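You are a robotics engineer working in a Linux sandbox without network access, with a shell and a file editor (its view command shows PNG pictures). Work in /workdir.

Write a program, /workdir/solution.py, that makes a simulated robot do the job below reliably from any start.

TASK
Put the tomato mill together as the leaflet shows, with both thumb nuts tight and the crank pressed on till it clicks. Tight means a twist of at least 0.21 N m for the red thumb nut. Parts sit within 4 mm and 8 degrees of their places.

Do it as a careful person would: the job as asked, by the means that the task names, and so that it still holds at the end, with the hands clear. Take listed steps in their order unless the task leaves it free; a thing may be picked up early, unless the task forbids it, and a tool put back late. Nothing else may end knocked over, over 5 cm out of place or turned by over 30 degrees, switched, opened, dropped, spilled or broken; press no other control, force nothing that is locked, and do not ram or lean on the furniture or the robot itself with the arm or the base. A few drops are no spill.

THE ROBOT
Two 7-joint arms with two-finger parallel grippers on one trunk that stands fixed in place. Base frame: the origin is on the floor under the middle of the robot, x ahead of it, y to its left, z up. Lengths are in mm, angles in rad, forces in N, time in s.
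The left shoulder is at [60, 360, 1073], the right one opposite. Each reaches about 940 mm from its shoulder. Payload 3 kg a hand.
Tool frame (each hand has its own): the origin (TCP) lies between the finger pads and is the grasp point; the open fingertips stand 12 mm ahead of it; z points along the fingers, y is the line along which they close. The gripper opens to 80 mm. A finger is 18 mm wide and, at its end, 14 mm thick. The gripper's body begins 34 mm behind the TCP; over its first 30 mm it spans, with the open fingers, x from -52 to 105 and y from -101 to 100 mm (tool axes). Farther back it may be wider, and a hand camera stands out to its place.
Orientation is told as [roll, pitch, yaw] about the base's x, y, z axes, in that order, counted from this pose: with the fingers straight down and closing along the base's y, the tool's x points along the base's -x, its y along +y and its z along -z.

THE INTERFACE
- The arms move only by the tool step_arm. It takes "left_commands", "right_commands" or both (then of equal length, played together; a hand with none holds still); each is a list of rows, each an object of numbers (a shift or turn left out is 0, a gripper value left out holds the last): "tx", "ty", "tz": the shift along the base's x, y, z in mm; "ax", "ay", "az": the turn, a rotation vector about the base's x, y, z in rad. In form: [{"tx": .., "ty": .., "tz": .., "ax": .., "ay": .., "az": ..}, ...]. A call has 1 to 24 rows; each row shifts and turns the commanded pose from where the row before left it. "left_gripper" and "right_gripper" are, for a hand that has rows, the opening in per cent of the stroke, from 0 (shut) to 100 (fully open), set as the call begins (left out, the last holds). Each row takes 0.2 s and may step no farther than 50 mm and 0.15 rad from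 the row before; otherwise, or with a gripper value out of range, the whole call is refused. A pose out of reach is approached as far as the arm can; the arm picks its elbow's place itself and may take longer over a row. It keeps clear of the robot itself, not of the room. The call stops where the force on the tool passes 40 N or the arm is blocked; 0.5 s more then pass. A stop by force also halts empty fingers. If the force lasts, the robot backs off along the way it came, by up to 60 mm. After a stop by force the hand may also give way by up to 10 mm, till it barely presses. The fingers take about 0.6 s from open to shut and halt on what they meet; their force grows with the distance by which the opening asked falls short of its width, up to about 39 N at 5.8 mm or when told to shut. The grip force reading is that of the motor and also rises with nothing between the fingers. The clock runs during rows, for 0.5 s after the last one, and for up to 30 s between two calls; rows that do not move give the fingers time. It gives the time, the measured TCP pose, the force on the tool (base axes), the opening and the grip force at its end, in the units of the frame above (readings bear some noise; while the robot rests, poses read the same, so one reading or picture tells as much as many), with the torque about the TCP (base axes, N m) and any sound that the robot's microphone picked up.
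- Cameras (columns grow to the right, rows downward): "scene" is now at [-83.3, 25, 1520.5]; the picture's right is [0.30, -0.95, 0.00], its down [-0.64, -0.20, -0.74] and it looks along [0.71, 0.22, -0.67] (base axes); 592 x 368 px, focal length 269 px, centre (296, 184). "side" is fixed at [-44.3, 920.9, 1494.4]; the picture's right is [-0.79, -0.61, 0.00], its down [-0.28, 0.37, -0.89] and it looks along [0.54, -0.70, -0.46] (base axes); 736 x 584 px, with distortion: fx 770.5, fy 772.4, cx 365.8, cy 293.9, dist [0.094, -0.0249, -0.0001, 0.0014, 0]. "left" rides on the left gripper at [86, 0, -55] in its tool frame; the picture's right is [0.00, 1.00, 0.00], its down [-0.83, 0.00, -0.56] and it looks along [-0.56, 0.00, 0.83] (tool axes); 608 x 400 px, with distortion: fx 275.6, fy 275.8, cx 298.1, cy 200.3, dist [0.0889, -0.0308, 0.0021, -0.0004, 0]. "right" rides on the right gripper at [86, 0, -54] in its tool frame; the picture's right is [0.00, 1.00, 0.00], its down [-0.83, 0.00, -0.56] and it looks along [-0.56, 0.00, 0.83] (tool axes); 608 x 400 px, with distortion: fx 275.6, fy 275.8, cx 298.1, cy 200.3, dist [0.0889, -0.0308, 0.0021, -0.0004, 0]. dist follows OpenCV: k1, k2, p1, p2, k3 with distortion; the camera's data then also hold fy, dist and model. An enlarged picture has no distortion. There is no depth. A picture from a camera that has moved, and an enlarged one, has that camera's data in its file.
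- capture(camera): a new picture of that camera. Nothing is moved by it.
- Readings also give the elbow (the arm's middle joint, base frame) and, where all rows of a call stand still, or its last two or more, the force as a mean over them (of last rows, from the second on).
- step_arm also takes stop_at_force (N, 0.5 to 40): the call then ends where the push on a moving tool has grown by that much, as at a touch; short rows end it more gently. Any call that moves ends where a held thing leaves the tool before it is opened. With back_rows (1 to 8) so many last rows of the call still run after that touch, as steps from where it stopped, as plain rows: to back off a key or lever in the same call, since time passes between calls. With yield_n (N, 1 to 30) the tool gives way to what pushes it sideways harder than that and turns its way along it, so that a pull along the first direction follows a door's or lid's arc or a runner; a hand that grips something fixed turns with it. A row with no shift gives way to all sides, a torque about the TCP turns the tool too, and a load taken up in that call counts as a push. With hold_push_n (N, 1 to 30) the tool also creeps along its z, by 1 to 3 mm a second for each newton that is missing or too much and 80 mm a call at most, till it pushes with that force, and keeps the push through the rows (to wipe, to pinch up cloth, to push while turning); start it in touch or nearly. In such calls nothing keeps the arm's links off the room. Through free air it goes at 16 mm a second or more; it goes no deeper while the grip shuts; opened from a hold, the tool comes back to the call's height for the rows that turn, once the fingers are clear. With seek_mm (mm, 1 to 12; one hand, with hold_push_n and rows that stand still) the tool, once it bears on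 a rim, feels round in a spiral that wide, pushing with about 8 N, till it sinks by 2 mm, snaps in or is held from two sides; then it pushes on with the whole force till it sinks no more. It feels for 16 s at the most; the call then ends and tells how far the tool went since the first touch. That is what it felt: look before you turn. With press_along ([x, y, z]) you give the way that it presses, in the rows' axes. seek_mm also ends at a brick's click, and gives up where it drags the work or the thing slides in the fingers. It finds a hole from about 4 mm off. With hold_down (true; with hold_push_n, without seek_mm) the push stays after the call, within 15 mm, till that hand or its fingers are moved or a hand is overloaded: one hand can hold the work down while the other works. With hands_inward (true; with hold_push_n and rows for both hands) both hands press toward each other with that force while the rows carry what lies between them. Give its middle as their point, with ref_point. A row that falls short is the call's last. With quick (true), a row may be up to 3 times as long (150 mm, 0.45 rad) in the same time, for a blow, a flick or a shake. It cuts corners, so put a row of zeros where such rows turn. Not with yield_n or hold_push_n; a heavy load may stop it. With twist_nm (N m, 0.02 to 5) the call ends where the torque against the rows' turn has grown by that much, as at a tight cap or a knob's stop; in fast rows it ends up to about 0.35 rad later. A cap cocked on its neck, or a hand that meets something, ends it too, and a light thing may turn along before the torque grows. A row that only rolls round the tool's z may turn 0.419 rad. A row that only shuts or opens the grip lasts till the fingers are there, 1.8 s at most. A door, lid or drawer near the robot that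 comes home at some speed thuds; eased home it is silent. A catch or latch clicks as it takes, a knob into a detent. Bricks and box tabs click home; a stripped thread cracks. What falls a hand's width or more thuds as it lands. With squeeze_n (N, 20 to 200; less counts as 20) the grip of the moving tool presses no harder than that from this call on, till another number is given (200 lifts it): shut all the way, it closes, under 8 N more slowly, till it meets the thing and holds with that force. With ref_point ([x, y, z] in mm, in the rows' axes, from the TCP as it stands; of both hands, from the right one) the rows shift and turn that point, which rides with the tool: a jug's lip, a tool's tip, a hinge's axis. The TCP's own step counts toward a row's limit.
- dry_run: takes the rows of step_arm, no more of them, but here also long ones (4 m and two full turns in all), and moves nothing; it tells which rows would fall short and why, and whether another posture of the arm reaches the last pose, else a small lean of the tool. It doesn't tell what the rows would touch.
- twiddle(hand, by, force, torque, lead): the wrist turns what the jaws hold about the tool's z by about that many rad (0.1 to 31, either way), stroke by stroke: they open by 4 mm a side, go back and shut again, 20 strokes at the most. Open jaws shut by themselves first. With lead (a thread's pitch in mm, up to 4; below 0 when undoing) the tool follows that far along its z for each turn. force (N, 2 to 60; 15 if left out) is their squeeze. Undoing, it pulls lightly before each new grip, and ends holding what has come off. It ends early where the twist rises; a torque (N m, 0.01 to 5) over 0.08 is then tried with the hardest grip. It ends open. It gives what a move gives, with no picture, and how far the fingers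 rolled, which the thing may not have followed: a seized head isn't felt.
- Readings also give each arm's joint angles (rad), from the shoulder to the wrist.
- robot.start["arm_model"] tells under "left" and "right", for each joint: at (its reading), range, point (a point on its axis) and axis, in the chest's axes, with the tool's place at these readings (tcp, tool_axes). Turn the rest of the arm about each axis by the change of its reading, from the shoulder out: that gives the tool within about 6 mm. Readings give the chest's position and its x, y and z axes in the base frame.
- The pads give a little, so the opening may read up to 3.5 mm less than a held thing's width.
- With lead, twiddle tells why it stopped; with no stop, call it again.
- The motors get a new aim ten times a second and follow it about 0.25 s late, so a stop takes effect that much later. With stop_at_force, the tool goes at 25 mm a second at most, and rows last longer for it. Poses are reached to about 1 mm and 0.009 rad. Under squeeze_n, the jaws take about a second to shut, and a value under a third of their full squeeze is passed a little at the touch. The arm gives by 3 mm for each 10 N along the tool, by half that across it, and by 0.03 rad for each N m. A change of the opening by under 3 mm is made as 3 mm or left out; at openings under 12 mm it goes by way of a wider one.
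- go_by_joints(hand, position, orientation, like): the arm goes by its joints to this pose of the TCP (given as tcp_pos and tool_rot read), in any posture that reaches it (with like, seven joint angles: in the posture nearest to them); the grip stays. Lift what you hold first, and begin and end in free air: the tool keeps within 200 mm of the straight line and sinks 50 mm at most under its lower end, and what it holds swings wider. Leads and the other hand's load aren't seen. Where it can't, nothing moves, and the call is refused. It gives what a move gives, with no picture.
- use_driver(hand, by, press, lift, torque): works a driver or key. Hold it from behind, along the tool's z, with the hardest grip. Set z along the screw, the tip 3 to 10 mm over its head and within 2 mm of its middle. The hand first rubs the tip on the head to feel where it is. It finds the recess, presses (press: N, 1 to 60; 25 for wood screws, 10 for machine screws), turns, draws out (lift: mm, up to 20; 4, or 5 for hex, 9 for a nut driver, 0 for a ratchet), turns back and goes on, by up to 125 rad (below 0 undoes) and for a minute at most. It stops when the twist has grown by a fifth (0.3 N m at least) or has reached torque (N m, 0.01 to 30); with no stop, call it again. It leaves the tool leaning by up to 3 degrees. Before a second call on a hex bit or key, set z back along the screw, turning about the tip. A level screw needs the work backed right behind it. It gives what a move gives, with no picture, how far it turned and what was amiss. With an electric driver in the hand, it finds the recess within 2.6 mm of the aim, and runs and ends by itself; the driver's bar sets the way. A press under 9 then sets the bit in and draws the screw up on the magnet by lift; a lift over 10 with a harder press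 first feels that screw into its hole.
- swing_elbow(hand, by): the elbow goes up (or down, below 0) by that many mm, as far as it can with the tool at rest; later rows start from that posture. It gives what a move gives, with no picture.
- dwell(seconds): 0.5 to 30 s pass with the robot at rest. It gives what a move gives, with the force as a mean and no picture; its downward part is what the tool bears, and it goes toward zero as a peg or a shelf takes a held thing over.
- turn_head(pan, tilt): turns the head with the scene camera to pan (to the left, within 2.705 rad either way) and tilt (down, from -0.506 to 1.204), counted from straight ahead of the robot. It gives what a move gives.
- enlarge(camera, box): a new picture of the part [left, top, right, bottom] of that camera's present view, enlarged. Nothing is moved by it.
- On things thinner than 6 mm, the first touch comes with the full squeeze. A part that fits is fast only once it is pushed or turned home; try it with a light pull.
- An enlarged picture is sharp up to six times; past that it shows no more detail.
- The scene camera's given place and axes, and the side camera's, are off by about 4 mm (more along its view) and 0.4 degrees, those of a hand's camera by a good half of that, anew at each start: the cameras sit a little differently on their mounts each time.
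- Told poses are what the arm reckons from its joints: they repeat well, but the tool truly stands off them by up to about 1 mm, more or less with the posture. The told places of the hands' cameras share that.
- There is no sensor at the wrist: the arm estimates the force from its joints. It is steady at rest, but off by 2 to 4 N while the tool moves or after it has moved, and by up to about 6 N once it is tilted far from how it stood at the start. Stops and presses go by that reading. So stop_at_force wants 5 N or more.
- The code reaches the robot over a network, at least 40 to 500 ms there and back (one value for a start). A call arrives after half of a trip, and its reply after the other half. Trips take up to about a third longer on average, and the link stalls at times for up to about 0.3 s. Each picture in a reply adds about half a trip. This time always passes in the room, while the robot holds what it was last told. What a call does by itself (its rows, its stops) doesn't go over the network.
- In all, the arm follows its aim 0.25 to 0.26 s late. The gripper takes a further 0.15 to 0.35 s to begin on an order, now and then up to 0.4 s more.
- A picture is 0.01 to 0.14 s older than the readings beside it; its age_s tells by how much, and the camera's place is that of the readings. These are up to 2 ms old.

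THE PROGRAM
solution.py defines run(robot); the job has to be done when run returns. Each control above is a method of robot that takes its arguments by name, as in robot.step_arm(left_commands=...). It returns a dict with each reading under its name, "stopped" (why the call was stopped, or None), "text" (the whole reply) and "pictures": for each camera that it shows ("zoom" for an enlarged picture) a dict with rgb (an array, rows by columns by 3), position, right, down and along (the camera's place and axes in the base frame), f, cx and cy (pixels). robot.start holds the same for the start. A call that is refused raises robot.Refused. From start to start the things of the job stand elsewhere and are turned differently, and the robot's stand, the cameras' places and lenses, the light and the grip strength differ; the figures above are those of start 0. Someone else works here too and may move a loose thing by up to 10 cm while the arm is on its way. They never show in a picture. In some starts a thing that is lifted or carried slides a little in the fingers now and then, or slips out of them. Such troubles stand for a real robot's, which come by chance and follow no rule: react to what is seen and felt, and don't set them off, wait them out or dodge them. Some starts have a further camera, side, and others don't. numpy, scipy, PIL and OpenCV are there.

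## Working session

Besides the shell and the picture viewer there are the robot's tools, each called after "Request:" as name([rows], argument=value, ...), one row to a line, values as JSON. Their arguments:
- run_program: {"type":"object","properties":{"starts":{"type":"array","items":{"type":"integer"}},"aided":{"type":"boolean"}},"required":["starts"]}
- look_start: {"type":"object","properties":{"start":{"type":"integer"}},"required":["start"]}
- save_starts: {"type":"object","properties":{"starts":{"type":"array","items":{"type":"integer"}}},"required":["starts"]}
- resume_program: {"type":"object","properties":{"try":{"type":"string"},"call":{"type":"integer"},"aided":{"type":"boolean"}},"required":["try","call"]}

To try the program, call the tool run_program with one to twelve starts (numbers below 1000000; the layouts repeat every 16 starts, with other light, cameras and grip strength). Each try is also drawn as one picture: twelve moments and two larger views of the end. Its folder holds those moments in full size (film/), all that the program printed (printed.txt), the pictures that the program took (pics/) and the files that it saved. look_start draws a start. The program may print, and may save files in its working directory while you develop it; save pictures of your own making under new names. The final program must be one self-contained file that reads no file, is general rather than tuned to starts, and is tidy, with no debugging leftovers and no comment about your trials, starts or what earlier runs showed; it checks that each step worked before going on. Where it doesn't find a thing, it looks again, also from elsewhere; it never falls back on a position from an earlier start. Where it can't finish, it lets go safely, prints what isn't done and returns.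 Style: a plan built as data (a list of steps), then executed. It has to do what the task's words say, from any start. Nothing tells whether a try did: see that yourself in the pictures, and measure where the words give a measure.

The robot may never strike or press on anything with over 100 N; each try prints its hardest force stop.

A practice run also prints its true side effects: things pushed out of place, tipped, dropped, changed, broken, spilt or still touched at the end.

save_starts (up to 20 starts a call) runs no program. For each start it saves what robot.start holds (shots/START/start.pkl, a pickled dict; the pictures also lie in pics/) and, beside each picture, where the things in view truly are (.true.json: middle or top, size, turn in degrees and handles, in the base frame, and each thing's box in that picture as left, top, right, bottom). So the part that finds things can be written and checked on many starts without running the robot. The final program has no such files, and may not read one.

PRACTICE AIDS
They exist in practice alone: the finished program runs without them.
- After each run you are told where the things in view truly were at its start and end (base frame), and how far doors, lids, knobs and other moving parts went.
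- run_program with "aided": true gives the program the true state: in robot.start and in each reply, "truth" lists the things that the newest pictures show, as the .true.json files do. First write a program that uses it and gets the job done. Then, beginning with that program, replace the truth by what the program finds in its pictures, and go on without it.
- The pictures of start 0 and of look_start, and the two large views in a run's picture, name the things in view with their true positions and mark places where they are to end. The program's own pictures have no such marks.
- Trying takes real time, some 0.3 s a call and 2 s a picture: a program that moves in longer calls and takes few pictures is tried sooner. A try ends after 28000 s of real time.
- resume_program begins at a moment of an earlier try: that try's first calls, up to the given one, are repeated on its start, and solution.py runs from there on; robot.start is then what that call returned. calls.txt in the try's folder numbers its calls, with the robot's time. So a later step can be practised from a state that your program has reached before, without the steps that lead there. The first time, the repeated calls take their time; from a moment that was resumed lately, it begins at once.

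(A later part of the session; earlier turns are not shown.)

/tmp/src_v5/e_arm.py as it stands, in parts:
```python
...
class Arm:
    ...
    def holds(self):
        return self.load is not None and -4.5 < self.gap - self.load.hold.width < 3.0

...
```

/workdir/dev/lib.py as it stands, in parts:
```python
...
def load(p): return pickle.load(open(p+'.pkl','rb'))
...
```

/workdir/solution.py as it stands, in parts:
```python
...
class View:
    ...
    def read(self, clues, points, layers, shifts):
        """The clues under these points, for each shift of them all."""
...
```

```bash
cd /workdir && python3 - <<'E'
p='src/e_arm.py'
s=open(p).read()
s=s.replace("return self.load is not None and -4.5 < self.gap - self.load.hold.width < 3.0","return self.load is not None and self.gap > 0.5 and -4.5 < self.gap - self.load.hold.width < 3.0")
open(p,'w').write(s)
E
./build.sh && cp solution.py /tmp/final_v7.py && rm -rf /tmp/src_v7 && cp -r src /tmp/src_v7; awk 'length>120{print FILENAME": "FNR}' solution.py; python3 -m pyflakes solution.py 2>&1 | head; cat src/g_bench.py
```

```text
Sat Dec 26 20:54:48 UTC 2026
python3.13: No module named pyflakes
# ---------------------------------------------------------------- finding things

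PARTS = ('bar', 'disc', 'crank', 'first nut', 'second nut', 'rotor', 'spring', 'bush')
BULKY = {'leaflet': 350, 'bowl': 50, 'bar': 120}  # sought in wide views, about so far behind the board's middle
MIMICKED = {'bar': 0.15, 'disc': 0.08}  # these must be surer: a bright strip is like the one, the bare bowl the other
VANTAGES = ((0.0, 0.45, 560), (0.6, 0.45, 430), (-0.6, 0.45, 430), (0.0, 0.15, 430))  # side, slant, distance


class Bench:
    """Where everything is, and the looking that finds it out."""

    def __init__(self, robot):
        self.robot = robot
        self.arms = [Arm(robot, 'left'), Arm(robot, 'right')]
        self.poses, self.fitted, self.overview = {}, [], None
        self.witness = None  # the arm that last saw the bowl; the two arms' reckonings differ a little

    def space(self, *without):
        return Space({name: T for name, T in self.poses.items() if name not in without})

    def solids(self, *without):
        """The known things as (mesh, pose), to be allowed for in pictures."""
        return [(FIXTURES if name == 'board' else MESHES[kind_of(name)], T)
                for name, T in self.poses.items() if name not in without]

    def place(self, name, T):
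        """Note a thing's pose; the fitted parts go with the bowl."""
        if name == 'bowl':
            for part in self.fitted:
                self.poses[part] = T @ inverse(self.poses['bowl']) @ self.poses[part]
        self.poses[name] = T

    def on_mill(self, name):
        middle = apply(inverse(self.poses['bowl']) @ self.poses[name], MESHES[kind_of(name)].middle)
        return np.linalg.norm(flat(middle)) < 140 and middle[2] > SEAT

    def neighbour(self, name):
        """The loose part that lies nearest to this one, if it is near enough to be in a hand's way."""
        clouds = {part: apply(T, MESHES[kind_of(part)].cloud[::4]) for part, T in self.poses.items()
                  if part in PARTS and part not in self.fitted}
        gaps = {part: cdist(clouds[name], cloud).min() for part, cloud in clouds.items() if part != name}
        return min((part for part in gaps if gaps[part] < 40), key=gaps.get, default=None)

    def move(self, arm, goal):
        """Bring a hand to the goal: up, then across by the joints, planned anew from the posture that it has there."""
        space, stopped = self.space(), None
        up, across, down, joints = space.route(arm, goal)
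        for _ in range(3):
            if len(up) > 1 and not stopped:
                stopped = arm.follow(up)
                up, across, down, joints = space.route(arm, goal)
        if len(up) == 1 and joints is not None and not stopped:
            with suppress(self.robot.Refused):
                stopped, up, across = arm.swing_to(down[0], joints), [], []
        if arm.load:
            stopped = stopped or arm.follow(up + across) or arm.follow(down + [goal], stop_at_force=2.5 * TOUCH)
        else:
            stopped = stopped or arm.follow(up + across + down + [goal])
        arm.check_load()
        if stopped or not arm.is_at(goal, 4.0):
            raise Setback(f'the {arm.name} hand did not get there ({stopped})')

    def park(self, arm):
        if not arm.is_at(arm.rest, 20):
            self.move(arm, arm.rest)

    def travel(self, arm, goal):
        """Bring a hand to the goal, with the other one out of its way."""
        self.park(self.other(arm))
        self.move(arm, goal)

    def other(self, arm):
        return self.arms[arm is self.arms[0]]

    def nearer_arm(self, point):
        return min(self.arms, key=lambda arm: np.linalg.norm(point - arm.shoulder))

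    def viewpoints(self, arm, name, point, distance):
        """Two free poses that show a point from directions about square to each other, or none."""
        space, boxes, options = self.space(), hand_boxes(STROKE), []
        across = self.poses[name][:3, 1] if name == 'bar' else np.zeros(3)
        others = [cloud for mesh, T in self.solids(name, *self.fitted) for cloud in [apply(T, mesh.cloud) - point]]
        others = np.concatenate(others)
        others = others[others[:, 2] > 12]
        for side in np.arange(-4, 5) * 0.4:
            for slant, stretch in ((0.5, 1.0), (0.5, 1.35), (0.25, 1.35), (0.4, 1.9)):
                T = arm.viewpoint(point, arm.azimuth(point) + side, slant, distance * stretch)
                sight = unit(apply(T, arm.mount[:3, 3]) - point)
                blocked = np.linalg.norm(np.cross(others, sight), axis=1).min(initial=99) < 10
                effort = space.effort(arm, [T], boxes, 15.0)
                if effort is not None:
                    options.append((side, effort + stretch + 2 * blocked + 0.1 * abs(side), T, sight @ across))
                    if not blocked:
                        break
        pairs = [(a[1] + b[1] + abs(abs(a[0] - b[0]) - 1.6) - 2 * min(abs(a[3] - b[3]), 0.5), a[2], b[2])
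                 for a, b in itertools.combinations(options, 2) if a[0] != b[0]]
        best = min(pairs, key=lambda pair: pair[0])[1:] if pairs else []
        return sorted(best, key=lambda T: angle_between(T[:3, 0], arm.tool[:3, 0]))

    def close_views(self, arm, name, point, radius):
        views = []
        for T in self.viewpoints(arm, name, point, 150 + 1.2 * radius):
            self.travel(arm, T)
            if arm.gap < STROKE - 5:
                arm.jaws(STROKE)
            views.append(arm.zoom(point, radius))
            views[-1].hidden_by = views[-1].hand + self.solids(name)
        return views

    def inspect(self, name, arm=None, least=SURE, trust=0.1):
        """Look closely where a thing is thought to be; tells whether it is there, and notes its pose."""
        kind, guess = kind_of(name), self.poses[name]
        point, radius = apply(guess, MESHES[kind].middle), min(MESHES[kind].radius, 118) + 14
        first = self.witness if self.witness and self.on_mill(name) else self.nearer_arm(point)
        for viewer in [arm] if arm else [first, self.other(first)]:
            views = self.close_views(viewer, name, point, radius)
            if views:
                break
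        T, sure = identify(kind, guess, views, trust) if views else (guess, 0.0)
        socket = apply(self.poses['board'], np.add(SOCKET, 7 * Z))
        least += MIMICKED.get(kind, 0.0)
        if sure < least or kind != 'rotor' and np.linalg.norm(apply(T, MESHES[kind].middle) - socket) < 8:
            return False
        self.place(name, T)
        if name == 'bowl':
            self.witness = viewer
        return True

    def take_overview(self, side, slant, distance):
        """Views of the whole work top from above: (spots, view) for small things, and wide views."""
        board, tiles, wide = self.poses['board'], [], []
        for arm in self.arms:
            centre = apply(board, (-230 * arm.side, 20, 0))
            for stretch in (1.0, 0.85, 1.2):
                T = arm.viewpoint(centre, side - 0.15 * arm.side, slant, distance * stretch)
                if self.space().effort(arm, [T], hand_boxes(STROKE), 15.0) is not None:
                    break
            else:
                continue
            self.move(arm, T) if distance > 500 else self.travel(arm, T)
            wide.append(arm.zoom(centre, 1000))
            for x, y in itertools.product((60, 240, 420), (-110, 80, 270)):
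                spot = apply(board, (-x * arm.side, y, -3))
                tiles.append((grid(spot, 105, 3.0), arm.zoom(spot, 150)))
        return tiles, wide

    def candidates(self, name):
        """Poses at which the overview seems to show a thing, likeliest first."""
        kind = kind_of(name)
        core, (tiles, wide) = ROUND_CORES.get(kind, MESHES[kind]), self.overview
        if kind in BULKY:
            spots = apply(self.poses['board'], [(x, BULKY[kind], -14 * (kind == 'leaflet')) for x in (-330, 0, 330)])
            tiles = [(grid(spot, (250, 170), 5.0), view) for spot in spots for view in wide]
        hits, slack = [], 4.0 if kind in BULKY else 2.2
        for spots, view in tiles:
            view.hidden_by = view.masked = view.hand + self.solids(name)
            best = distinct(scan(core, WAYS_OF_LYING[kind], spots, [view], slack)[:150], core, 25, 2)
            hits += [(score, T, view) for score, T in best]
        checked = []
        for score, T, view in sorted(hits, key=lambda hit: -hit[0])[:10]:
            T, sure = fit(core, T, [view], (slack, slack, 1.0), (min(0.1, 3 / core.radius),) * 3, count=250)
            checked.append((score + sure * paint_agrees(core, T, [view]), T))
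        return [T for _, T in distinct(sorted(checked, key=lambda hit: -hit[0]), core, 25, 3)]

    def is_near(self, name, T, least):
        """Look whether a thing that is sought lies near pose T; if not, it stays unknown."""
        found = False
        self.place(name, T)
        try:
            found = name == 'leaflet' or self.inspect(name, least=least, trust=0.0)
        finally:
            if not found and name != 'bowl':
                del self.poses[name]
        return found

    def search(self, name, seat=None):
        """Look for a thing from one vantage after another, ever less strictly; on the mill too, if it has a seat."""
        for k, vantage in enumerate(VANTAGES):
            if k or self.overview is None:
                self.overview = self.take_overview(*vantage)
            if any(self.is_near(name, T, CERTAIN - 0.05 * k) for T in self.candidates(name)):
                return
            if seat is not None and not k and self.search_mill(name, seat):
                return
        raise Setback(f'the {name} is nowhere to be seen')

    def search_mill(self, name, seat):
        """Look whether a lost part has fallen on the mill, onto its seat or up to its own size beside it."""
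        kind = kind_of(name)
        core, reach = ROUND_CORES.get(kind, MESHES[kind]), MESHES[kind].radius
        views, pitch = self.close_views(self.witness, 'bowl', seat[:3, 3], 1.3 * reach + 14), max(2.4, reach / 25)
        spots = grid(seat[:3, 3], reach, pitch, np.arange(-reach / 2, reach / 2, 1.5 * pitch))
        hits = distinct(scan(core, WAYS_OF_LYING[kind], spots, views, 0.8 * pitch), core, 25, 2) if views else []
        return any(self.is_near(name, T, CERTAIN) for T in [T for _, T in hits] + [seat])

    def locate(self, name, arm=None, seat=None):
        """Make sure of a thing's pose, with that arm's camera if one is given."""
        if name in self.poses and self.inspect(name, arm):
            return
        self.overview = None
        self.search(name, seat)
        if arm and not self.inspect(name, arm):
            raise Setback(f'the {arm.name} hand cannot see the {name}')

    def find_board(self):
        for rise, pitch in ((140, -0.05), (200, -0.25), (90, 0.1)):
            for arm in self.arms:
                over = pose(arm.shoulder + (310, -140 * arm.side, rise), heading(-0.15 * arm.side, pitch))
                arm.follow([shifted(arm.aim, Z * max(0.0, over[2, 3] - arm.aim[2, 3] - 80)), over])
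                arm.jaws(STROKE)
                arm.sight_fingers()
            views = [arm.zoom(apply(arm.tool, 400 * Z), 1000) for arm in self.arms]
            spots = grid(np.array([600, 0, BOARD_TOP - BOARD_THICKNESS]), (350, 250), 8.0)
            hits = distinct(scan(MESHES['board'], WAYS_OF_LYING['board'], spots, views, 7.0), MESHES['board'], 20, 4)
            tries = [fit(MESHES['board'], T, views, (6, 6, 1), (0.001, 0.001, 0.015), count=900) for _, T in hits]
            T, sure = max(tries, key=lambda t: t[1])
            if sure > SURE:
                return self.place('board', T)
        raise Setback('the board is nowhere to be seen')

    def calibrate(self, arm):
        """Settle how a hand's camera sits, from steep and slanting views of the bowl."""
        point, views, finger_views = apply(self.poses['bowl'], 110 * Z), [], []
        for side, slant in ((-1.1, 0.55), (-1.1, 0.1), (0.0, 0.6), (1.1, 0.1), (1.1, 0.55)):
            T = arm.viewpoint(point, arm.azimuth(point) + side, slant, 300)
            if self.space().effort(arm, [T], hand_boxes(STROKE), 15.0) is not None:
                self.travel(arm, T)
                views.append(arm.zoom(point, 130))
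                finger_views = finger_views or arm.sight_fingers()
        if len(views) > 2 and finger_views:
            arm.mount = fit_camera(arm.mount, self.poses['bowl'], views, finger_views)[0]

    def survey(self):
        """Find everything once, so that the hands can keep clear of it; a missing part is sought again in its turn."""
        self.find_board()
        with suppress(Setback):
            self.search('leaflet')
        self.search('bowl')
        for arm in self.arms:
            with suppress(Setback):
                self.calibrate(arm)
        for name in PARTS:
            with suppress(Setback):
                self.search(name)
```

```bash
cd /workdir && cat src/h_grips.py
```

```text
# ---------------------------------------------------------------- ways to take a part and to put it down

STEEPEST = math.radians(52)
STANDOFF, SNUG = 45.0, 1.2  # how far back the hand starts its way in, and the least gap round it
SLIDE = 50.0  # how far the mill is slid off a part that lies too near it


@dataclass
class Hold:
    """A stretch of a part that the pads can take, and the heights for the TCP on it, best first."""
    width: float
    span: tuple
    heights: tuple
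    frame: np.ndarray = field(default_factory=pose)  # in the part's frame; the stretch lies along its z
    round: bool = True  # else the jaws can close only along its y


def by_its_ends(length, radius, x=0.0):
    """The hold on the two end faces of a round part that lies on its side."""
    return Hold(length, (-radius, radius), (0,), pose((x, 0, length / 2), swing(Y, Z)), False)


def by_its_blade(angle, z):
    """The hold on the two faces of the rotor's blade, at its rim."""
    R = turn(Z * angle) @ turn(X * 0.11) @ np.c_[Y, Z, X]
    return Hold(2.1, (-14, 2), (0,), pose((47 * math.cos(angle), 47 * math.sin(angle), z + 1), R), False)


HOLDS = {
    'bowl': [Hold(21.8, (2, 63), (35, 50), HANDLE)],
    'disc': [Hold(22.0, (3.2, 17), (21.5,))],
    'rotor': [Hold(8.0, (31, 98), (80, 65, 50)),
              *(by_its_blade(*facet) for facet in (BLADE_CORNERS[:-1:2] + BLADE_CORNERS[1::2]) / 2)],
    'spring': [Hold(17.0, (0, 34), (37, 28, 17)), by_its_ends(34.0, 8)],
    'bar': [Hold(25.6, (0, 10.5), (9,), pose(x * X), False) for x in (0, -35, 35)],
    'bush': [Hold(24.0, (5.5, 14.5), (18.5, 10, 1)), by_its_ends(15.0, 6)],
    'nut': [Hold(29.6, (4, 17), (15.5, 10.5, 3)), by_its_ends(17.0, 7)],
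    'crank': [Hold(21.8, (0, 19), (14,), round=False), Hold(25.0, (26, 42), (34,), pose(63 * X)),
              Hold(21.8, (5, 19), (16,)), by_its_ends(20.0, 10), by_its_ends(45.0, 7, 63)],
}
ROLLERS = ('spring', 'bush', 'nut', 'crank')  # if upside down, these are first laid on their side


@dataclass
class Move:
    """One carry: the arm, its load, how far the jaws are open as they come to it, and where the tool leaves it."""
    cost: float
    arm: Arm
    load: Load
    opening: float
    leave: np.ndarray = None
    fits: bool = False


def askew(load):
    """The angle between a load's upright and the line of the fingers."""
    return angle_between(load.pose[:3, 2], -Z)


def tool_poses(kind, T):
    """The ways to put the pads on a part at pose T: (cost, tool pose, hold), likeliest first."""
    found = []
    for order, hold in enumerate(HOLDS[kind]):
        frame = T @ hold.frame
        axis = frame[:3, 2]
        level = unit(np.cross(Z if abs(axis[2]) < 0.998 else X, axis))
        first, count = (level, 24) if hold.round else (frame[:3, 1], 2)
        for spin, lean in itertools.product(np.arange(count) * 2 * math.pi / count, np.radians(range(-180, 180, 5))):
            closing = turn(axis * spin) @ first
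            fingers = turn(closing * lean) @ -axis
            if angle_between(fingers, -Z) < STEEPEST:
                R = np.c_[np.cross(closing, fingers), closing, fingers]
                cost = 2 * angle_between(fingers, -T[:3, 2]) + 0.7 * angle_between(fingers, -Z) + abs(closing[2])
                found += [(cost + order + 0.4 * rank, pose(apply(frame, height * Z), R), hold)
                          for rank, height in enumerate(hold.heights)]
    return sorted(found, key=lambda way: way[0])


def roomy_grip(space, T, own, tool, hold):
    """The tool's pose, raised as far as it must be, and the opening with which the hand gets round a part, or None."""
    line = apply(T @ hold.frame, np.outer(np.arange(*hold.span, 0.5), Z))
    bite = 3.0 if upside_down(T) else 4.5  # so much of the hold must lie between the pads; less, just to tip it over
    for rise in (0, 2, 3, 4, 5, 6, 7, 9):
        raised = shifted(tool, rise * Z)
        x, _, z = apply(inverse(raised), line).T
        if 0.5 * ((np.abs(x) < 8) & (z > -6) & (z < 11)).sum() >= bite:
            for spare in (16, 8):
                if space.hand_room(raised, hand_boxes(hold.width + spare), own) >= SNUG:
                    return 0.1 * rise + (16 - spare) / 16, raised, hold.width + spare
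    return None


def best_move(space, arms, name, T, wanted, ending, tried):
    """The cheapest carry that starts with a wanted grip on a part at pose T and has an ending, or None."""
    own, endings, moves = apply(T, MESHES[kind_of(name)].cloud), {}, []
    for floor, first, hold in tool_poses(kind_of(name), T):
        if len(moves) > 40 or any(move.cost < floor for move in moves):
            break
        grip = wanted(Load(name, inverse(first) @ T, hold)) and roomy_grip(space, T, own, first, hold)
        if not grip:
            continue
        price, tool, opening = grip
        load, boxes = Load(name, inverse(tool) @ T, hold, tool), hand_boxes(opening)
        way = [tool @ pose(-back * Z) for back in (0, 12, 25, STANDOFF)]
        for arm in arms:
            again = sum(arm is old.arm and np.allclose(tool, old.load.pick, atol=(0.4, 0.4, 0.4, 25)) for old in tried)
            effort = None if arm.posture(tool) is None else space.effort(arm, way, boxes, SNUG, own)
            if effort is None:
                continue
            spin = load.pose[:3, 0] * (name in ('rotor', 'bar', 'crank'))
            key = arm.name, *np.r_[load.pose[:3, 2:].flat, spin, load.up].round(1)
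            if key not in endings:
                endings[key] = ending(arm, load)
            if endings[key]:
                cost, leave = endings[key]
                moves.append(Move(floor + price + effort + 1.5 * again + cost, arm, load, opening, leave))
    return min(moves, key=lambda move: move.cost, default=None)


def fitting(space, arm, load, step, seat):
    """The easiest pose in which the tool can leave its load on the seat: (cost, pose), or None."""
    boxes, options = hand_boxes(load.hold.width + 9), []
    count = 2 if kind_of(load.name) == 'bar' else 24
    for k, R in enumerate(spins(np.eye(3), count)):
        seated = seat @ pose(R=R) @ inverse(load.pose)
        over = shifted(seated, Z * (CLEAR - step.seat[2]))
        if arm.posture(over) is None:
            continue
        for fall in np.arange(0, step.fall + 1, 2):
            tool = shifted(seated, fall * Z)
            if space.hand_room(tool, boxes) >= SNUG:
                effort = space.effort(arm, [tool, shifted(tool, 15 * Z), over], boxes, SNUG)
                if effort is not None:
                    options.append((effort + 0.05 * fall + step.facing * (k > 0), tool))
                break
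    return min(options, key=lambda option: option[0], default=None)


def hard_to_take(space, arm, point, top):
    """Whether the arm cannot come at a part there from above, or, if it is not upright, from the side of its top."""
    turns = spins(DOWN, 6) if top[2] > 0.5 else [heading(math.atan2(top[1], top[0]), 0.8)]
    tools = [pose(point + 20 * unit(top + Z), R) for R in turns]
    return all(space.effort(arm, [T, T @ pose(-STANDOFF * Z)], hand_boxes(45), SNUG) is None for T in tools)


def free_spots(space, board, kind, giver, taker):
    """Clear places on the board where one arm may leave a part for an arm to take: (cost, spot), best first."""
    radius = min(MESHES[kind].radius, 72.0)  # a longer part is turned till it fits in
    near = (giver.shoulder + taker.shoulder) / 2 * (1, 0.7, 1) + 420 * X
    spots = apply(board, grid(np.zeros(3), (BOARD_X - 40 - radius, max(BOARD_Y - 45 - radius, 0)), 30.0))
    room = np.array([np.linalg.norm(flat(space.things[::4] - spot), axis=1).min() for spot in spots]) - radius
    reach = np.max([np.linalg.norm(flat(spots - arm.shoulder), axis=1) for arm in (giver, taker)], 0)
    costs = np.linalg.norm(flat(spots - near), axis=1) / 200 + (110 - room).clip(0) / 40 + (reach - 650).clip(0) / 50
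    kept = []
    for k in np.argsort(costs):
        if room[k] > 15 and reach[k] < 770 and all(np.linalg.norm(spots[k] - other) > 80 for _, other in kept):
            kept.append((costs[k] + 3 * hard_to_take(space, taker, spots[k], Z), spots[k]))
    return sorted(kept, key=lambda spot: spot[0])


def setting_down(space, arm, load, ups, spots):
    """The best pose in which the tool can leave its load on one of the spots: (cost, pose), or None.

    ups are the directions in the tool's frame that may then point up, best first."""
    mesh, boxes = MESHES[kind_of(load.name)], hand_boxes(load.hold.width + 12)
    for rank, up in enumerate(ups):
        lowest = (apply(load.pose, mesh.verts) @ up).min()
        fall = max(0.3, lowest - (box_corners(boxes) @ up).min() + SNUG + 0.2)
        if fall > 4.5 + 0.5 * rank or angle_between(up, -Z) > STEEPEST:
            continue
        for price, spot in spots[:6]:
            options = []
            for R in spins(swing(DOWN @ up, Z) @ DOWN, 12):
                tool = pose(spot - flat(R @ apply(load.pose, mesh.middle)) + (fall - lowest) * Z, R)
                if cdist(flat(apply(tool @ load.pose, mesh.surface(80)[0])), flat(space.things[::4])).min() < 15:
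                    continue
                effort = space.effort(arm, [tool, shifted(tool, 30 * Z), tool @ pose(-STANDOFF * Z)], boxes, SNUG)
                if effort is not None:
                    top = R @ load.pose[:3, 2]
                    effort += 3 * (top[2] < 0.5 and hard_to_take(space, arm, spot + 12 * Z, top))
                    options.append((0.4 * rank + 0.3 * fall + price + effort, tool))
            if options:
                return min(options, key=lambda option: option[0])
    return None


def relay(bench, name, able, tried):
    """The best carry that leaves a part, as upright as may be, where one of the able arms can take it, or None.

    A spot that has been used twice is not used again."""
    kind, T, space = kind_of(name), bench.poses[name], bench.space(name)
    used = [apply(old.leave @ old.load.pose, MESHES[kind].middle) for old in tried if old.load.name == name]
    spots = {arm: [(price, spot) for price, spot in free_spots(space, bench.poses['board'], kind, arm, taker)
                   if sum(np.linalg.norm(flat(spot - place)) < 40 for place in used) < 2]
             for arm in bench.arms for taker in [arm if arm in able else able[0]]}
    upright = np.radians(range(0, 41 if kind == 'rotor' else 16, 5))
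    for leans in [upright] + [upright + math.pi / 2] * int(kind in ROLLERS and upside_down(T)) + [None]:
        def ending(arm, load):
            axis = load.pose[:3, 2]
            ups = [load.up] if leans is None else [turn(unit(np.cross(axis, -Z)) * lean) @ axis for lean in leans]
            return setting_down(space, arm, load, ups, spots[arm])

        move = best_move(space, bench.arms, name, T,
                         lambda load: leans is None or askew(load) < leans[-1] + STEEPEST, ending, tried)
        if move:
            return move
    return None


def choose_move(bench, step, tried):
    """The next carry for a part, or None: to its seat if a grip allows, else to where it can be taken better."""
    name, kind = step.name, kind_of(step.name)
    hold, space, seat = HOLDS[kind][0], bench.space(name), bench.poses['bowl'] @ pose(step.seat)
    if not bench.on_mill(name):
        move = best_move(space, bench.arms, name, bench.poses[name],
                         lambda load: askew(load) < step.askew + 0.01 and (load.hold is hold or kind == 'bar'),
                         lambda arm, load: fitting(space, arm, load, step, seat), tried)
        if move:
            return replace(move, fits=True)
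    square = Load(name, inverse(pose(hold.heights[0] * Z, DOWN)), hold)
    able = [arm for arm in bench.arms if fitting(space, arm, square, step, seat)] or [bench.nearer_arm(seat[:3, 3])]
    return relay(bench, name, able, tried)


def way_to_slide(space, bowl, places):
    """The shift that takes the mill best away from these places with nothing in its way and no step down, or None."""
    def is_free(shift):
        return (np.allclose(space.headroom(feet + 1.2 * shift), space.headroom(feet), atol=1.0)
                and all(cdist(mill + share * shift, near).min() > least for share in np.linspace(0.1, 1, 10)))

    def crowding(shift):
        return np.sum((cdist(flat(mill + shift), flat(places)) + 10) ** -2)

    mill = apply(bowl, MESHES['bowl'].cloud[::4])
    feet = apply(bowl, MESHES['bowl'].verts[MESHES['bowl'].verts[:, 2] < 1])
    near = space.things[np.linalg.norm(flat(space.things - bowl[:3, 3]), axis=1) < 300]
    least = min(4.0, cdist(mill, near).min() - 0.5)
    shifts = sorted((SLIDE * R @ X for R in spins(np.eye(3), 16)), key=crowding)
    return next((shift for shift in shifts[:8] if is_free(shift)), None)
```

Request:
run_program(starts=[496,497,498,499,500,501,502,503], aided=false)

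```text
start 496: the program ran to its end; ended at 2086 s after 1046 calls; force stops 0; side effects: none; picture: runs/069_start496/film.png
truly, at the start (base frame, mm): tomato mill bowl middle [692.0, -1.0, 829.0], turned -90.0 degrees; sieve disc middle [607.0, 222.0, 763.0], turned 97.0 degrees; mill rotor middle [853.0, 274.0, 796.0], turned 167.0 degrees; short spring middle [843.0, 355.0, 771.0], turned -109.0 degrees; cross bar middle [788.0, -301.0, 764.0], turned -90.0 degrees; bearing bush middle [675.0, 396.0, 761.0], turned -55.0 degrees; red thumb nut middle [667.0, -287.0, 762.0], turned -138.0 degrees; red thumb nut middle [683.0, -175.0, 762.0], turned -3.0 degrees; mill crank middle [599.0, -264.0, 767.0], turned 93.0 degrees
truly, at the end (base frame, mm): tomato mill bowl middle [692.0, -2.0, 829.0], turned -89.0 degrees; sieve disc middle [720.0, -1.0, 825.0], turned 53.0 degrees; mill rotor middle [721.0, -2.0, 871.0], turned -88.0 degrees; short spring middle [721.0, -2.0, 872.0], turned -102.0 degrees; cross bar middle [721.0, -1.0, 891.0], turned -89.0 degrees; bearing bush middle [722.0, -1.0, 896.0], turned -21.0 degrees; red thumb nut middle [720.0, 108.0, 902.0], turned -97.0 degrees; red thumb nut middle [722.0, -112.0, 902.0], turned -144.0 degrees; mill crank middle [747.0, -24.0, 927.0], turned -42.0 degrees
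rotor: the rotor has slipped out
rotor: the rotor has slipped out
crank: the crank has slipped out
The mill is put together.

start 497: the program ran to its end; ended at 2180 s after 1028 calls; force stops 0; side effects: none; picture: runs/069_start497/film.png
truly, at the start (base frame, mm): tomato mill bowl middle [651.0, -20.0, 829.0], turned -90.0 degrees; sieve disc middle [634.0, 233.0, 763.0], turned 113.0 degrees; mill rotor middle [749.0, 393.0, 800.0], turned 99.0 degrees; short spring middle [777.0, 149.0, 771.0], turned 3.0 degrees; cross bar middle [745.0, -320.0, 764.0], turned -90.0 degrees; bearing bush middle [530.0, 366.0, 761.0], turned -70.0 degrees; red thumb nut middle [575.0, -188.0, 762.0], turned -3.0 degrees; red thumb nut middle [697.0, -324.0, 762.0], turned -105.0 degrees; mill crank middle [502.0, -325.0, 767.0], turned -102.0 degrees; grey prep board middle [645.0, -20.0, 754.0], turned -90.0 degrees
truly, at the end (base frame, mm): tomato mill bowl middle [650.0, -20.0, 829.0], turned -90.0 degrees; sieve disc middle [680.0, -20.0, 825.0], turned 55.0 degrees; mill rotor middle [680.0, -22.0, 871.0], turned -93.0 degrees; short spring middle [679.0, -21.0, 871.0], turned 40.0 degrees; cross bar middle [680.0, -20.0, 891.0], turned -90.0 degrees; bearing bush middle [680.0, -21.0, 897.0], turned 22.0 degrees; red thumb nut middle [680.0, 90.0, 902.0], turned 49.0 degrees; red thumb nut middle [678.0, -130.0, 902.0], turned -70.0 degrees; mill crank middle [677.0, -55.0, 928.0], turned -94.0 degrees
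disc: the disc has slipped out
bar: the bar has slipped out
bar: the bar has slipped out
The mill is put together.

start 498: the program ran to its end; ended at 1515 s after 819 calls; force stops 0; side effects: none; picture: runs/069_start498/film.png
truly, at the start (base frame, mm): tomato mill bowl middle [601.0, -20.0, 829.0], turned -90.0 degrees; sieve disc middle [475.0, 354.0, 763.0], turned -58.0 degrees; mill rotor middle [770.0, 260.0, 790.0], turned 2.0 degrees; short spring middle [642.0, 131.0, 771.0], turned 5.0 degrees; cross bar middle [695.0, -320.0, 764.0], turned -90.0 degrees; bearing bush middle [722.0, 350.0, 761.0], turned 75.0 degrees; red thumb nut middle [547.0, -296.0, 762.0], turned -177.0 degrees; red thumb nut middle [564.0, -358.0, 762.0], turned -158.0 degrees; mill crank middle [428.0, -265.0, 759.0], turned -165.0 degrees; grey prep board middle [595.0, -20.0, 754.0], turned -90.0 degrees
truly, at the end (base frame, mm): tomato mill bowl middle [593.0, -19.0, 829.0], turned -96.0 degrees; sieve disc middle [622.0, -22.0, 825.0], turned 77.0 degrees; mill rotor middle [622.0, -24.0, 871.0], turned -95.0 degrees; short spring middle [621.0, -24.0, 871.0], turned -93.0 degrees; cross bar middle [621.0, -22.0, 891.0], turned -96.0 degrees; bearing bush middle [622.0, -23.0, 897.0], turned 19.0 degrees; red thumb nut middle [611.0, -132.0, 902.0], turned 38.0 degrees; red thumb nut middle [633.0, 87.0, 902.0], turned 75.0 degrees; mill crank middle [620.0, -57.0, 927.0], turned -95.0 degrees
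disc: the disc is not where it was
The mill is put together.

start 499: the program ran to its end; ended at 1580 s after 793 calls; force stops 0; side effects: none; picture: runs/069_start499/film.png
truly, at the start (base frame, mm): tomato mill bowl middle [501.0, 30.0, 829.0], turned -90.0 degrees; sieve disc middle [392.0, 287.0, 763.0], turned -122.0 degrees; mill rotor middle [679.0, 307.0, 793.0], turned -160.0 degrees; short spring middle [399.0, 407.0, 771.0], turned 75.0 degrees; cross bar middle [595.0, -270.0, 764.0], turned -90.0 degrees; bearing bush middle [650.0, 392.0, 761.0], turned -4.0 degrees; red thumb nut middle [422.0, -316.0, 762.0], turned -127.0 degrees; red thumb nut middle [541.0, -182.0, 762.0], turned -54.0 degrees; mill crank middle [532.0, -351.0, 767.0], turned 109.0 degrees; grey prep board middle [495.0, 30.0, 754.0], turned -90.0 degrees; leaflet middle [790.0, -213.0, 873.0], turned -90.0 degrees
truly, at the end (base frame, mm): tomato mill bowl middle [500.0, 34.0, 829.0], turned -93.0 degrees; sieve disc middle [529.0, 34.0, 825.0], turned -96.0 degrees; mill rotor middle [529.0, 32.0, 871.0], turned -93.0 degrees; short spring middle [530.0, 34.0, 872.0], turned 127.0 degrees; cross bar middle [529.0, 33.0, 891.0], turned -93.0 degrees; bearing bush middle [529.0, 32.0, 896.0], turned -26.0 degrees; red thumb nut middle [523.0, -77.0, 902.0], turned -50.0 degrees; red thumb nut middle [534.0, 143.0, 902.0], turned -172.0 degrees; mill crank middle [527.0, -2.0, 927.0], turned -93.0 degrees
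The mill is put together.

start 500: the program ran to its end; ended at 1674 s after 749 calls; force stops 0; side effects: none; picture: runs/069_start500/film.png
truly, at the start (base frame, mm): tomato mill bowl middle [701.0, 30.0, 829.0], turned -90.0 degrees; sieve disc middle [545.0, 299.0, 763.0], turned -160.0 degrees; mill rotor middle [815.0, 247.0, 800.0], turned 5.0 degrees; short spring middle [789.0, 422.0, 771.0], turned -143.0 degrees; cross bar middle [795.0, -270.0, 764.0], turned -90.0 degrees; bearing bush middle [822.0, 362.0, 761.0], turned 48.0 degrees; red thumb nut middle [578.0, -188.0, 762.0], turned 80.0 degrees; red thumb nut middle [518.0, -152.0, 755.0], turned -90.0 degrees; mill crank middle [573.0, -290.0, 767.0], turned -114.0 degrees; grey prep board middle [695.0, 30.0, 754.0], turned -90.0 degrees
truly, at the end (base frame, mm): tomato mill bowl middle [698.0, 31.0, 829.0], turned -91.0 degrees; sieve disc middle [727.0, 29.0, 825.0], turned -24.0 degrees; mill rotor middle [728.0, 28.0, 871.0], turned -93.0 degrees; short spring middle [727.0, 29.0, 871.0], turned -96.0 degrees; cross bar middle [727.0, 31.0, 891.0], turned -91.0 degrees; bearing bush middle [728.0, 30.0, 897.0], turned -64.0 degrees; red thumb nut middle [730.0, 140.0, 902.0], turned 144.0 degrees; red thumb nut middle [725.0, -80.0, 902.0], turned -160.0 degrees; mill crank middle [727.0, -3.0, 928.0], turned -92.0 degrees
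The mill is put together.

start 501: the program ran to its end; ended at 1728 s after 777 calls; force stops 0; side effects: none; picture: runs/069_start501/film.png
truly, at the start (base frame, mm): tomato mill bowl middle [584.0, -52.0, 824.0], turned 177.0 degrees; sieve disc middle [595.0, 255.0, 763.0], turned -90.0 degrees; mill rotor middle [672.0, 412.0, 800.0], turned 160.0 degrees; short spring middle [539.0, 377.0, 771.0], turned -14.0 degrees; cross bar middle [771.0, -295.0, 764.0], turned -90.0 degrees; bearing bush middle [783.0, 405.0, 761.0], turned 120.0 degrees; red thumb nut middle [529.0, -320.0, 762.0], turned -12.0 degrees; red thumb nut middle [604.0, -280.0, 762.0], turned -151.0 degrees; mill crank middle [613.0, -353.0, 767.0], turned 37.0 degrees
truly, at the end (base frame, mm): tomato mill bowl middle [582.0, -53.0, 824.0], turned 176.0 degrees; sieve disc middle [580.0, -82.0, 821.0], turned 96.0 degrees; mill rotor middle [574.0, -79.0, 867.0], turned 174.0 degrees; short spring middle [574.0, -78.0, 867.0], turned -1.0 degrees; cross bar middle [574.0, -79.0, 887.0], turned -4.0 degrees; bearing bush middle [573.0, -78.0, 892.0], turned -174.0 degrees; red thumb nut middle [465.0, -71.0, 889.0], turned -61.0 degrees; red thumb nut middle [684.0, -86.0, 906.0], turned 166.0 degrees; mill crank middle [537.0, -73.0, 920.0], turned 176.0 degrees
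The mill is put together.

start 502: the program ran to its end; ended at 1534 s after 745 calls; force stops 0; side effects: none; picture: runs/069_start502/film.png
truly, at the start (base frame, mm): tomato mill bowl middle [551.0, -20.0, 829.0], turned -90.0 degrees; sieve disc middle [441.0, 214.0, 763.0], turned -20.0 degrees; mill rotor middle [700.0, 329.0, 803.0], turned 42.0 degrees; short spring middle [696.0, 235.0, 771.0], turned 7.0 degrees; cross bar middle [645.0, -320.0, 764.0], turned -90.0 degrees; bearing bush middle [489.0, 322.0, 761.0], turned -22.0 degrees; red thumb nut middle [535.0, -194.0, 762.0], turned 167.0 degrees; red thumb nut middle [387.0, -203.0, 762.0], turned 10.0 degrees; mill crank middle [381.0, -267.0, 760.0], turned -134.0 degrees
truly, at the end (base frame, mm): tomato mill bowl middle [550.0, -19.0, 829.0], turned -91.0 degrees; sieve disc middle [579.0, -19.0, 825.0], turned -20.0 degrees; mill rotor middle [579.0, -21.0, 871.0], turned -90.0 degrees; short spring middle [579.0, -20.0, 872.0], turned -108.0 degrees; cross bar middle [579.0, -20.0, 891.0], turned -91.0 degrees; bearing bush middle [579.0, -21.0, 897.0], turned 67.0 degrees; red thumb nut middle [580.0, 90.0, 902.0], turned 41.0 degrees; red thumb nut middle [578.0, -130.0, 902.0], turned 118.0 degrees; mill crank middle [578.0, -55.0, 927.0], turned -91.0 degrees
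The mill is put together.

start 503: the program ran to its end; ended at 1526 s after 810 calls; force stops 0; side effects: none; picture: runs/069_start503/film.png
truly, at the start (base frame, mm): tomato mill bowl middle [494.0, 11.0, 829.0], turned -91.0 degrees; sieve disc middle [372.0, 248.0, 763.0], turned 25.0 degrees; mill rotor middle [676.0, 237.0, 793.0], turned 110.0 degrees; short spring middle [394.0, 357.0, 771.0], turned 10.0 degrees; cross bar middle [584.0, -290.0, 764.0], turned -91.0 degrees; bearing bush middle [615.0, 339.0, 761.0], turned 162.0 degrees; red thumb nut middle [498.0, -153.0, 762.0], turned -119.0 degrees; red thumb nut middle [523.0, -239.0, 762.0], turned -177.0 degrees; mill crank middle [438.0, -321.0, 767.0], turned -151.0 degrees; grey prep board middle [488.0, 11.0, 754.0], turned -91.0 degrees
truly, at the end (base frame, mm): tomato mill bowl middle [492.0, 11.0, 829.0], turned -92.0 degrees; sieve disc middle [521.0, 11.0, 825.0], turned -143.0 degrees; mill rotor middle [521.0, 9.0, 872.0], turned -92.0 degrees; short spring middle [519.0, 10.0, 872.0], turned -40.0 degrees; cross bar middle [522.0, 10.0, 891.0], turned -91.0 degrees; bearing bush middle [521.0, 9.0, 897.0], turned 156.0 degrees; red thumb nut middle [524.0, 120.0, 902.0], turned -153.0 degrees; red thumb nut middle [518.0, -100.0, 902.0], turned 38.0 degrees; mill crank middle [520.0, -25.0, 927.0], turned -91.0 degrees
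The mill is put together.
```

```bash
cd /workdir; ls runs/069_start496 runs/069_start496/film; tail -5 runs/069_start496/calls.txt; cat dev/mont.py
```

```text
runs/069_start496:
calls.txt
film
film.png
pics
printed.txt
solution.py

runs/069_start496/film:
00_0s.png
01_44s.png
02_96s.png
03_175s.png
04_292s.png
05_449s.png
06_622s.png
07_812s.png
08_1008s.png
09_1308s.png
10_1721s.png
11_2086s.png
1042 2075.0 s enlarge
1043 2078.2 s go_by_joints
1044 2079.5 s dwell
1045 2079.7 s enlarge
1046 2085.6 s go_by_joints
import sys,glob
from PIL import Image, ImageDraw
d=sys.argv[1]; cols=int(sys.argv[2]); rot=int(sys.argv[3]); names=sys.argv[4:]
ims=[Image.open(f'{d}/{n}.png').convert('RGB').rotate(rot) for n in names]
w=max(i.width for i in ims); h=max(i.height for i in ims)
W=Image.new('RGB',(w*cols,h*((len(ims)+cols-1)//cols)))
for i,im in enumerate(ims):
    ImageDraw.Draw(im).text((3,3),names[i],fill=(255,255,0)); W.paste(im,(w*(i%cols),h*(i//cols)))
W.save('/tmp/a.png')
```

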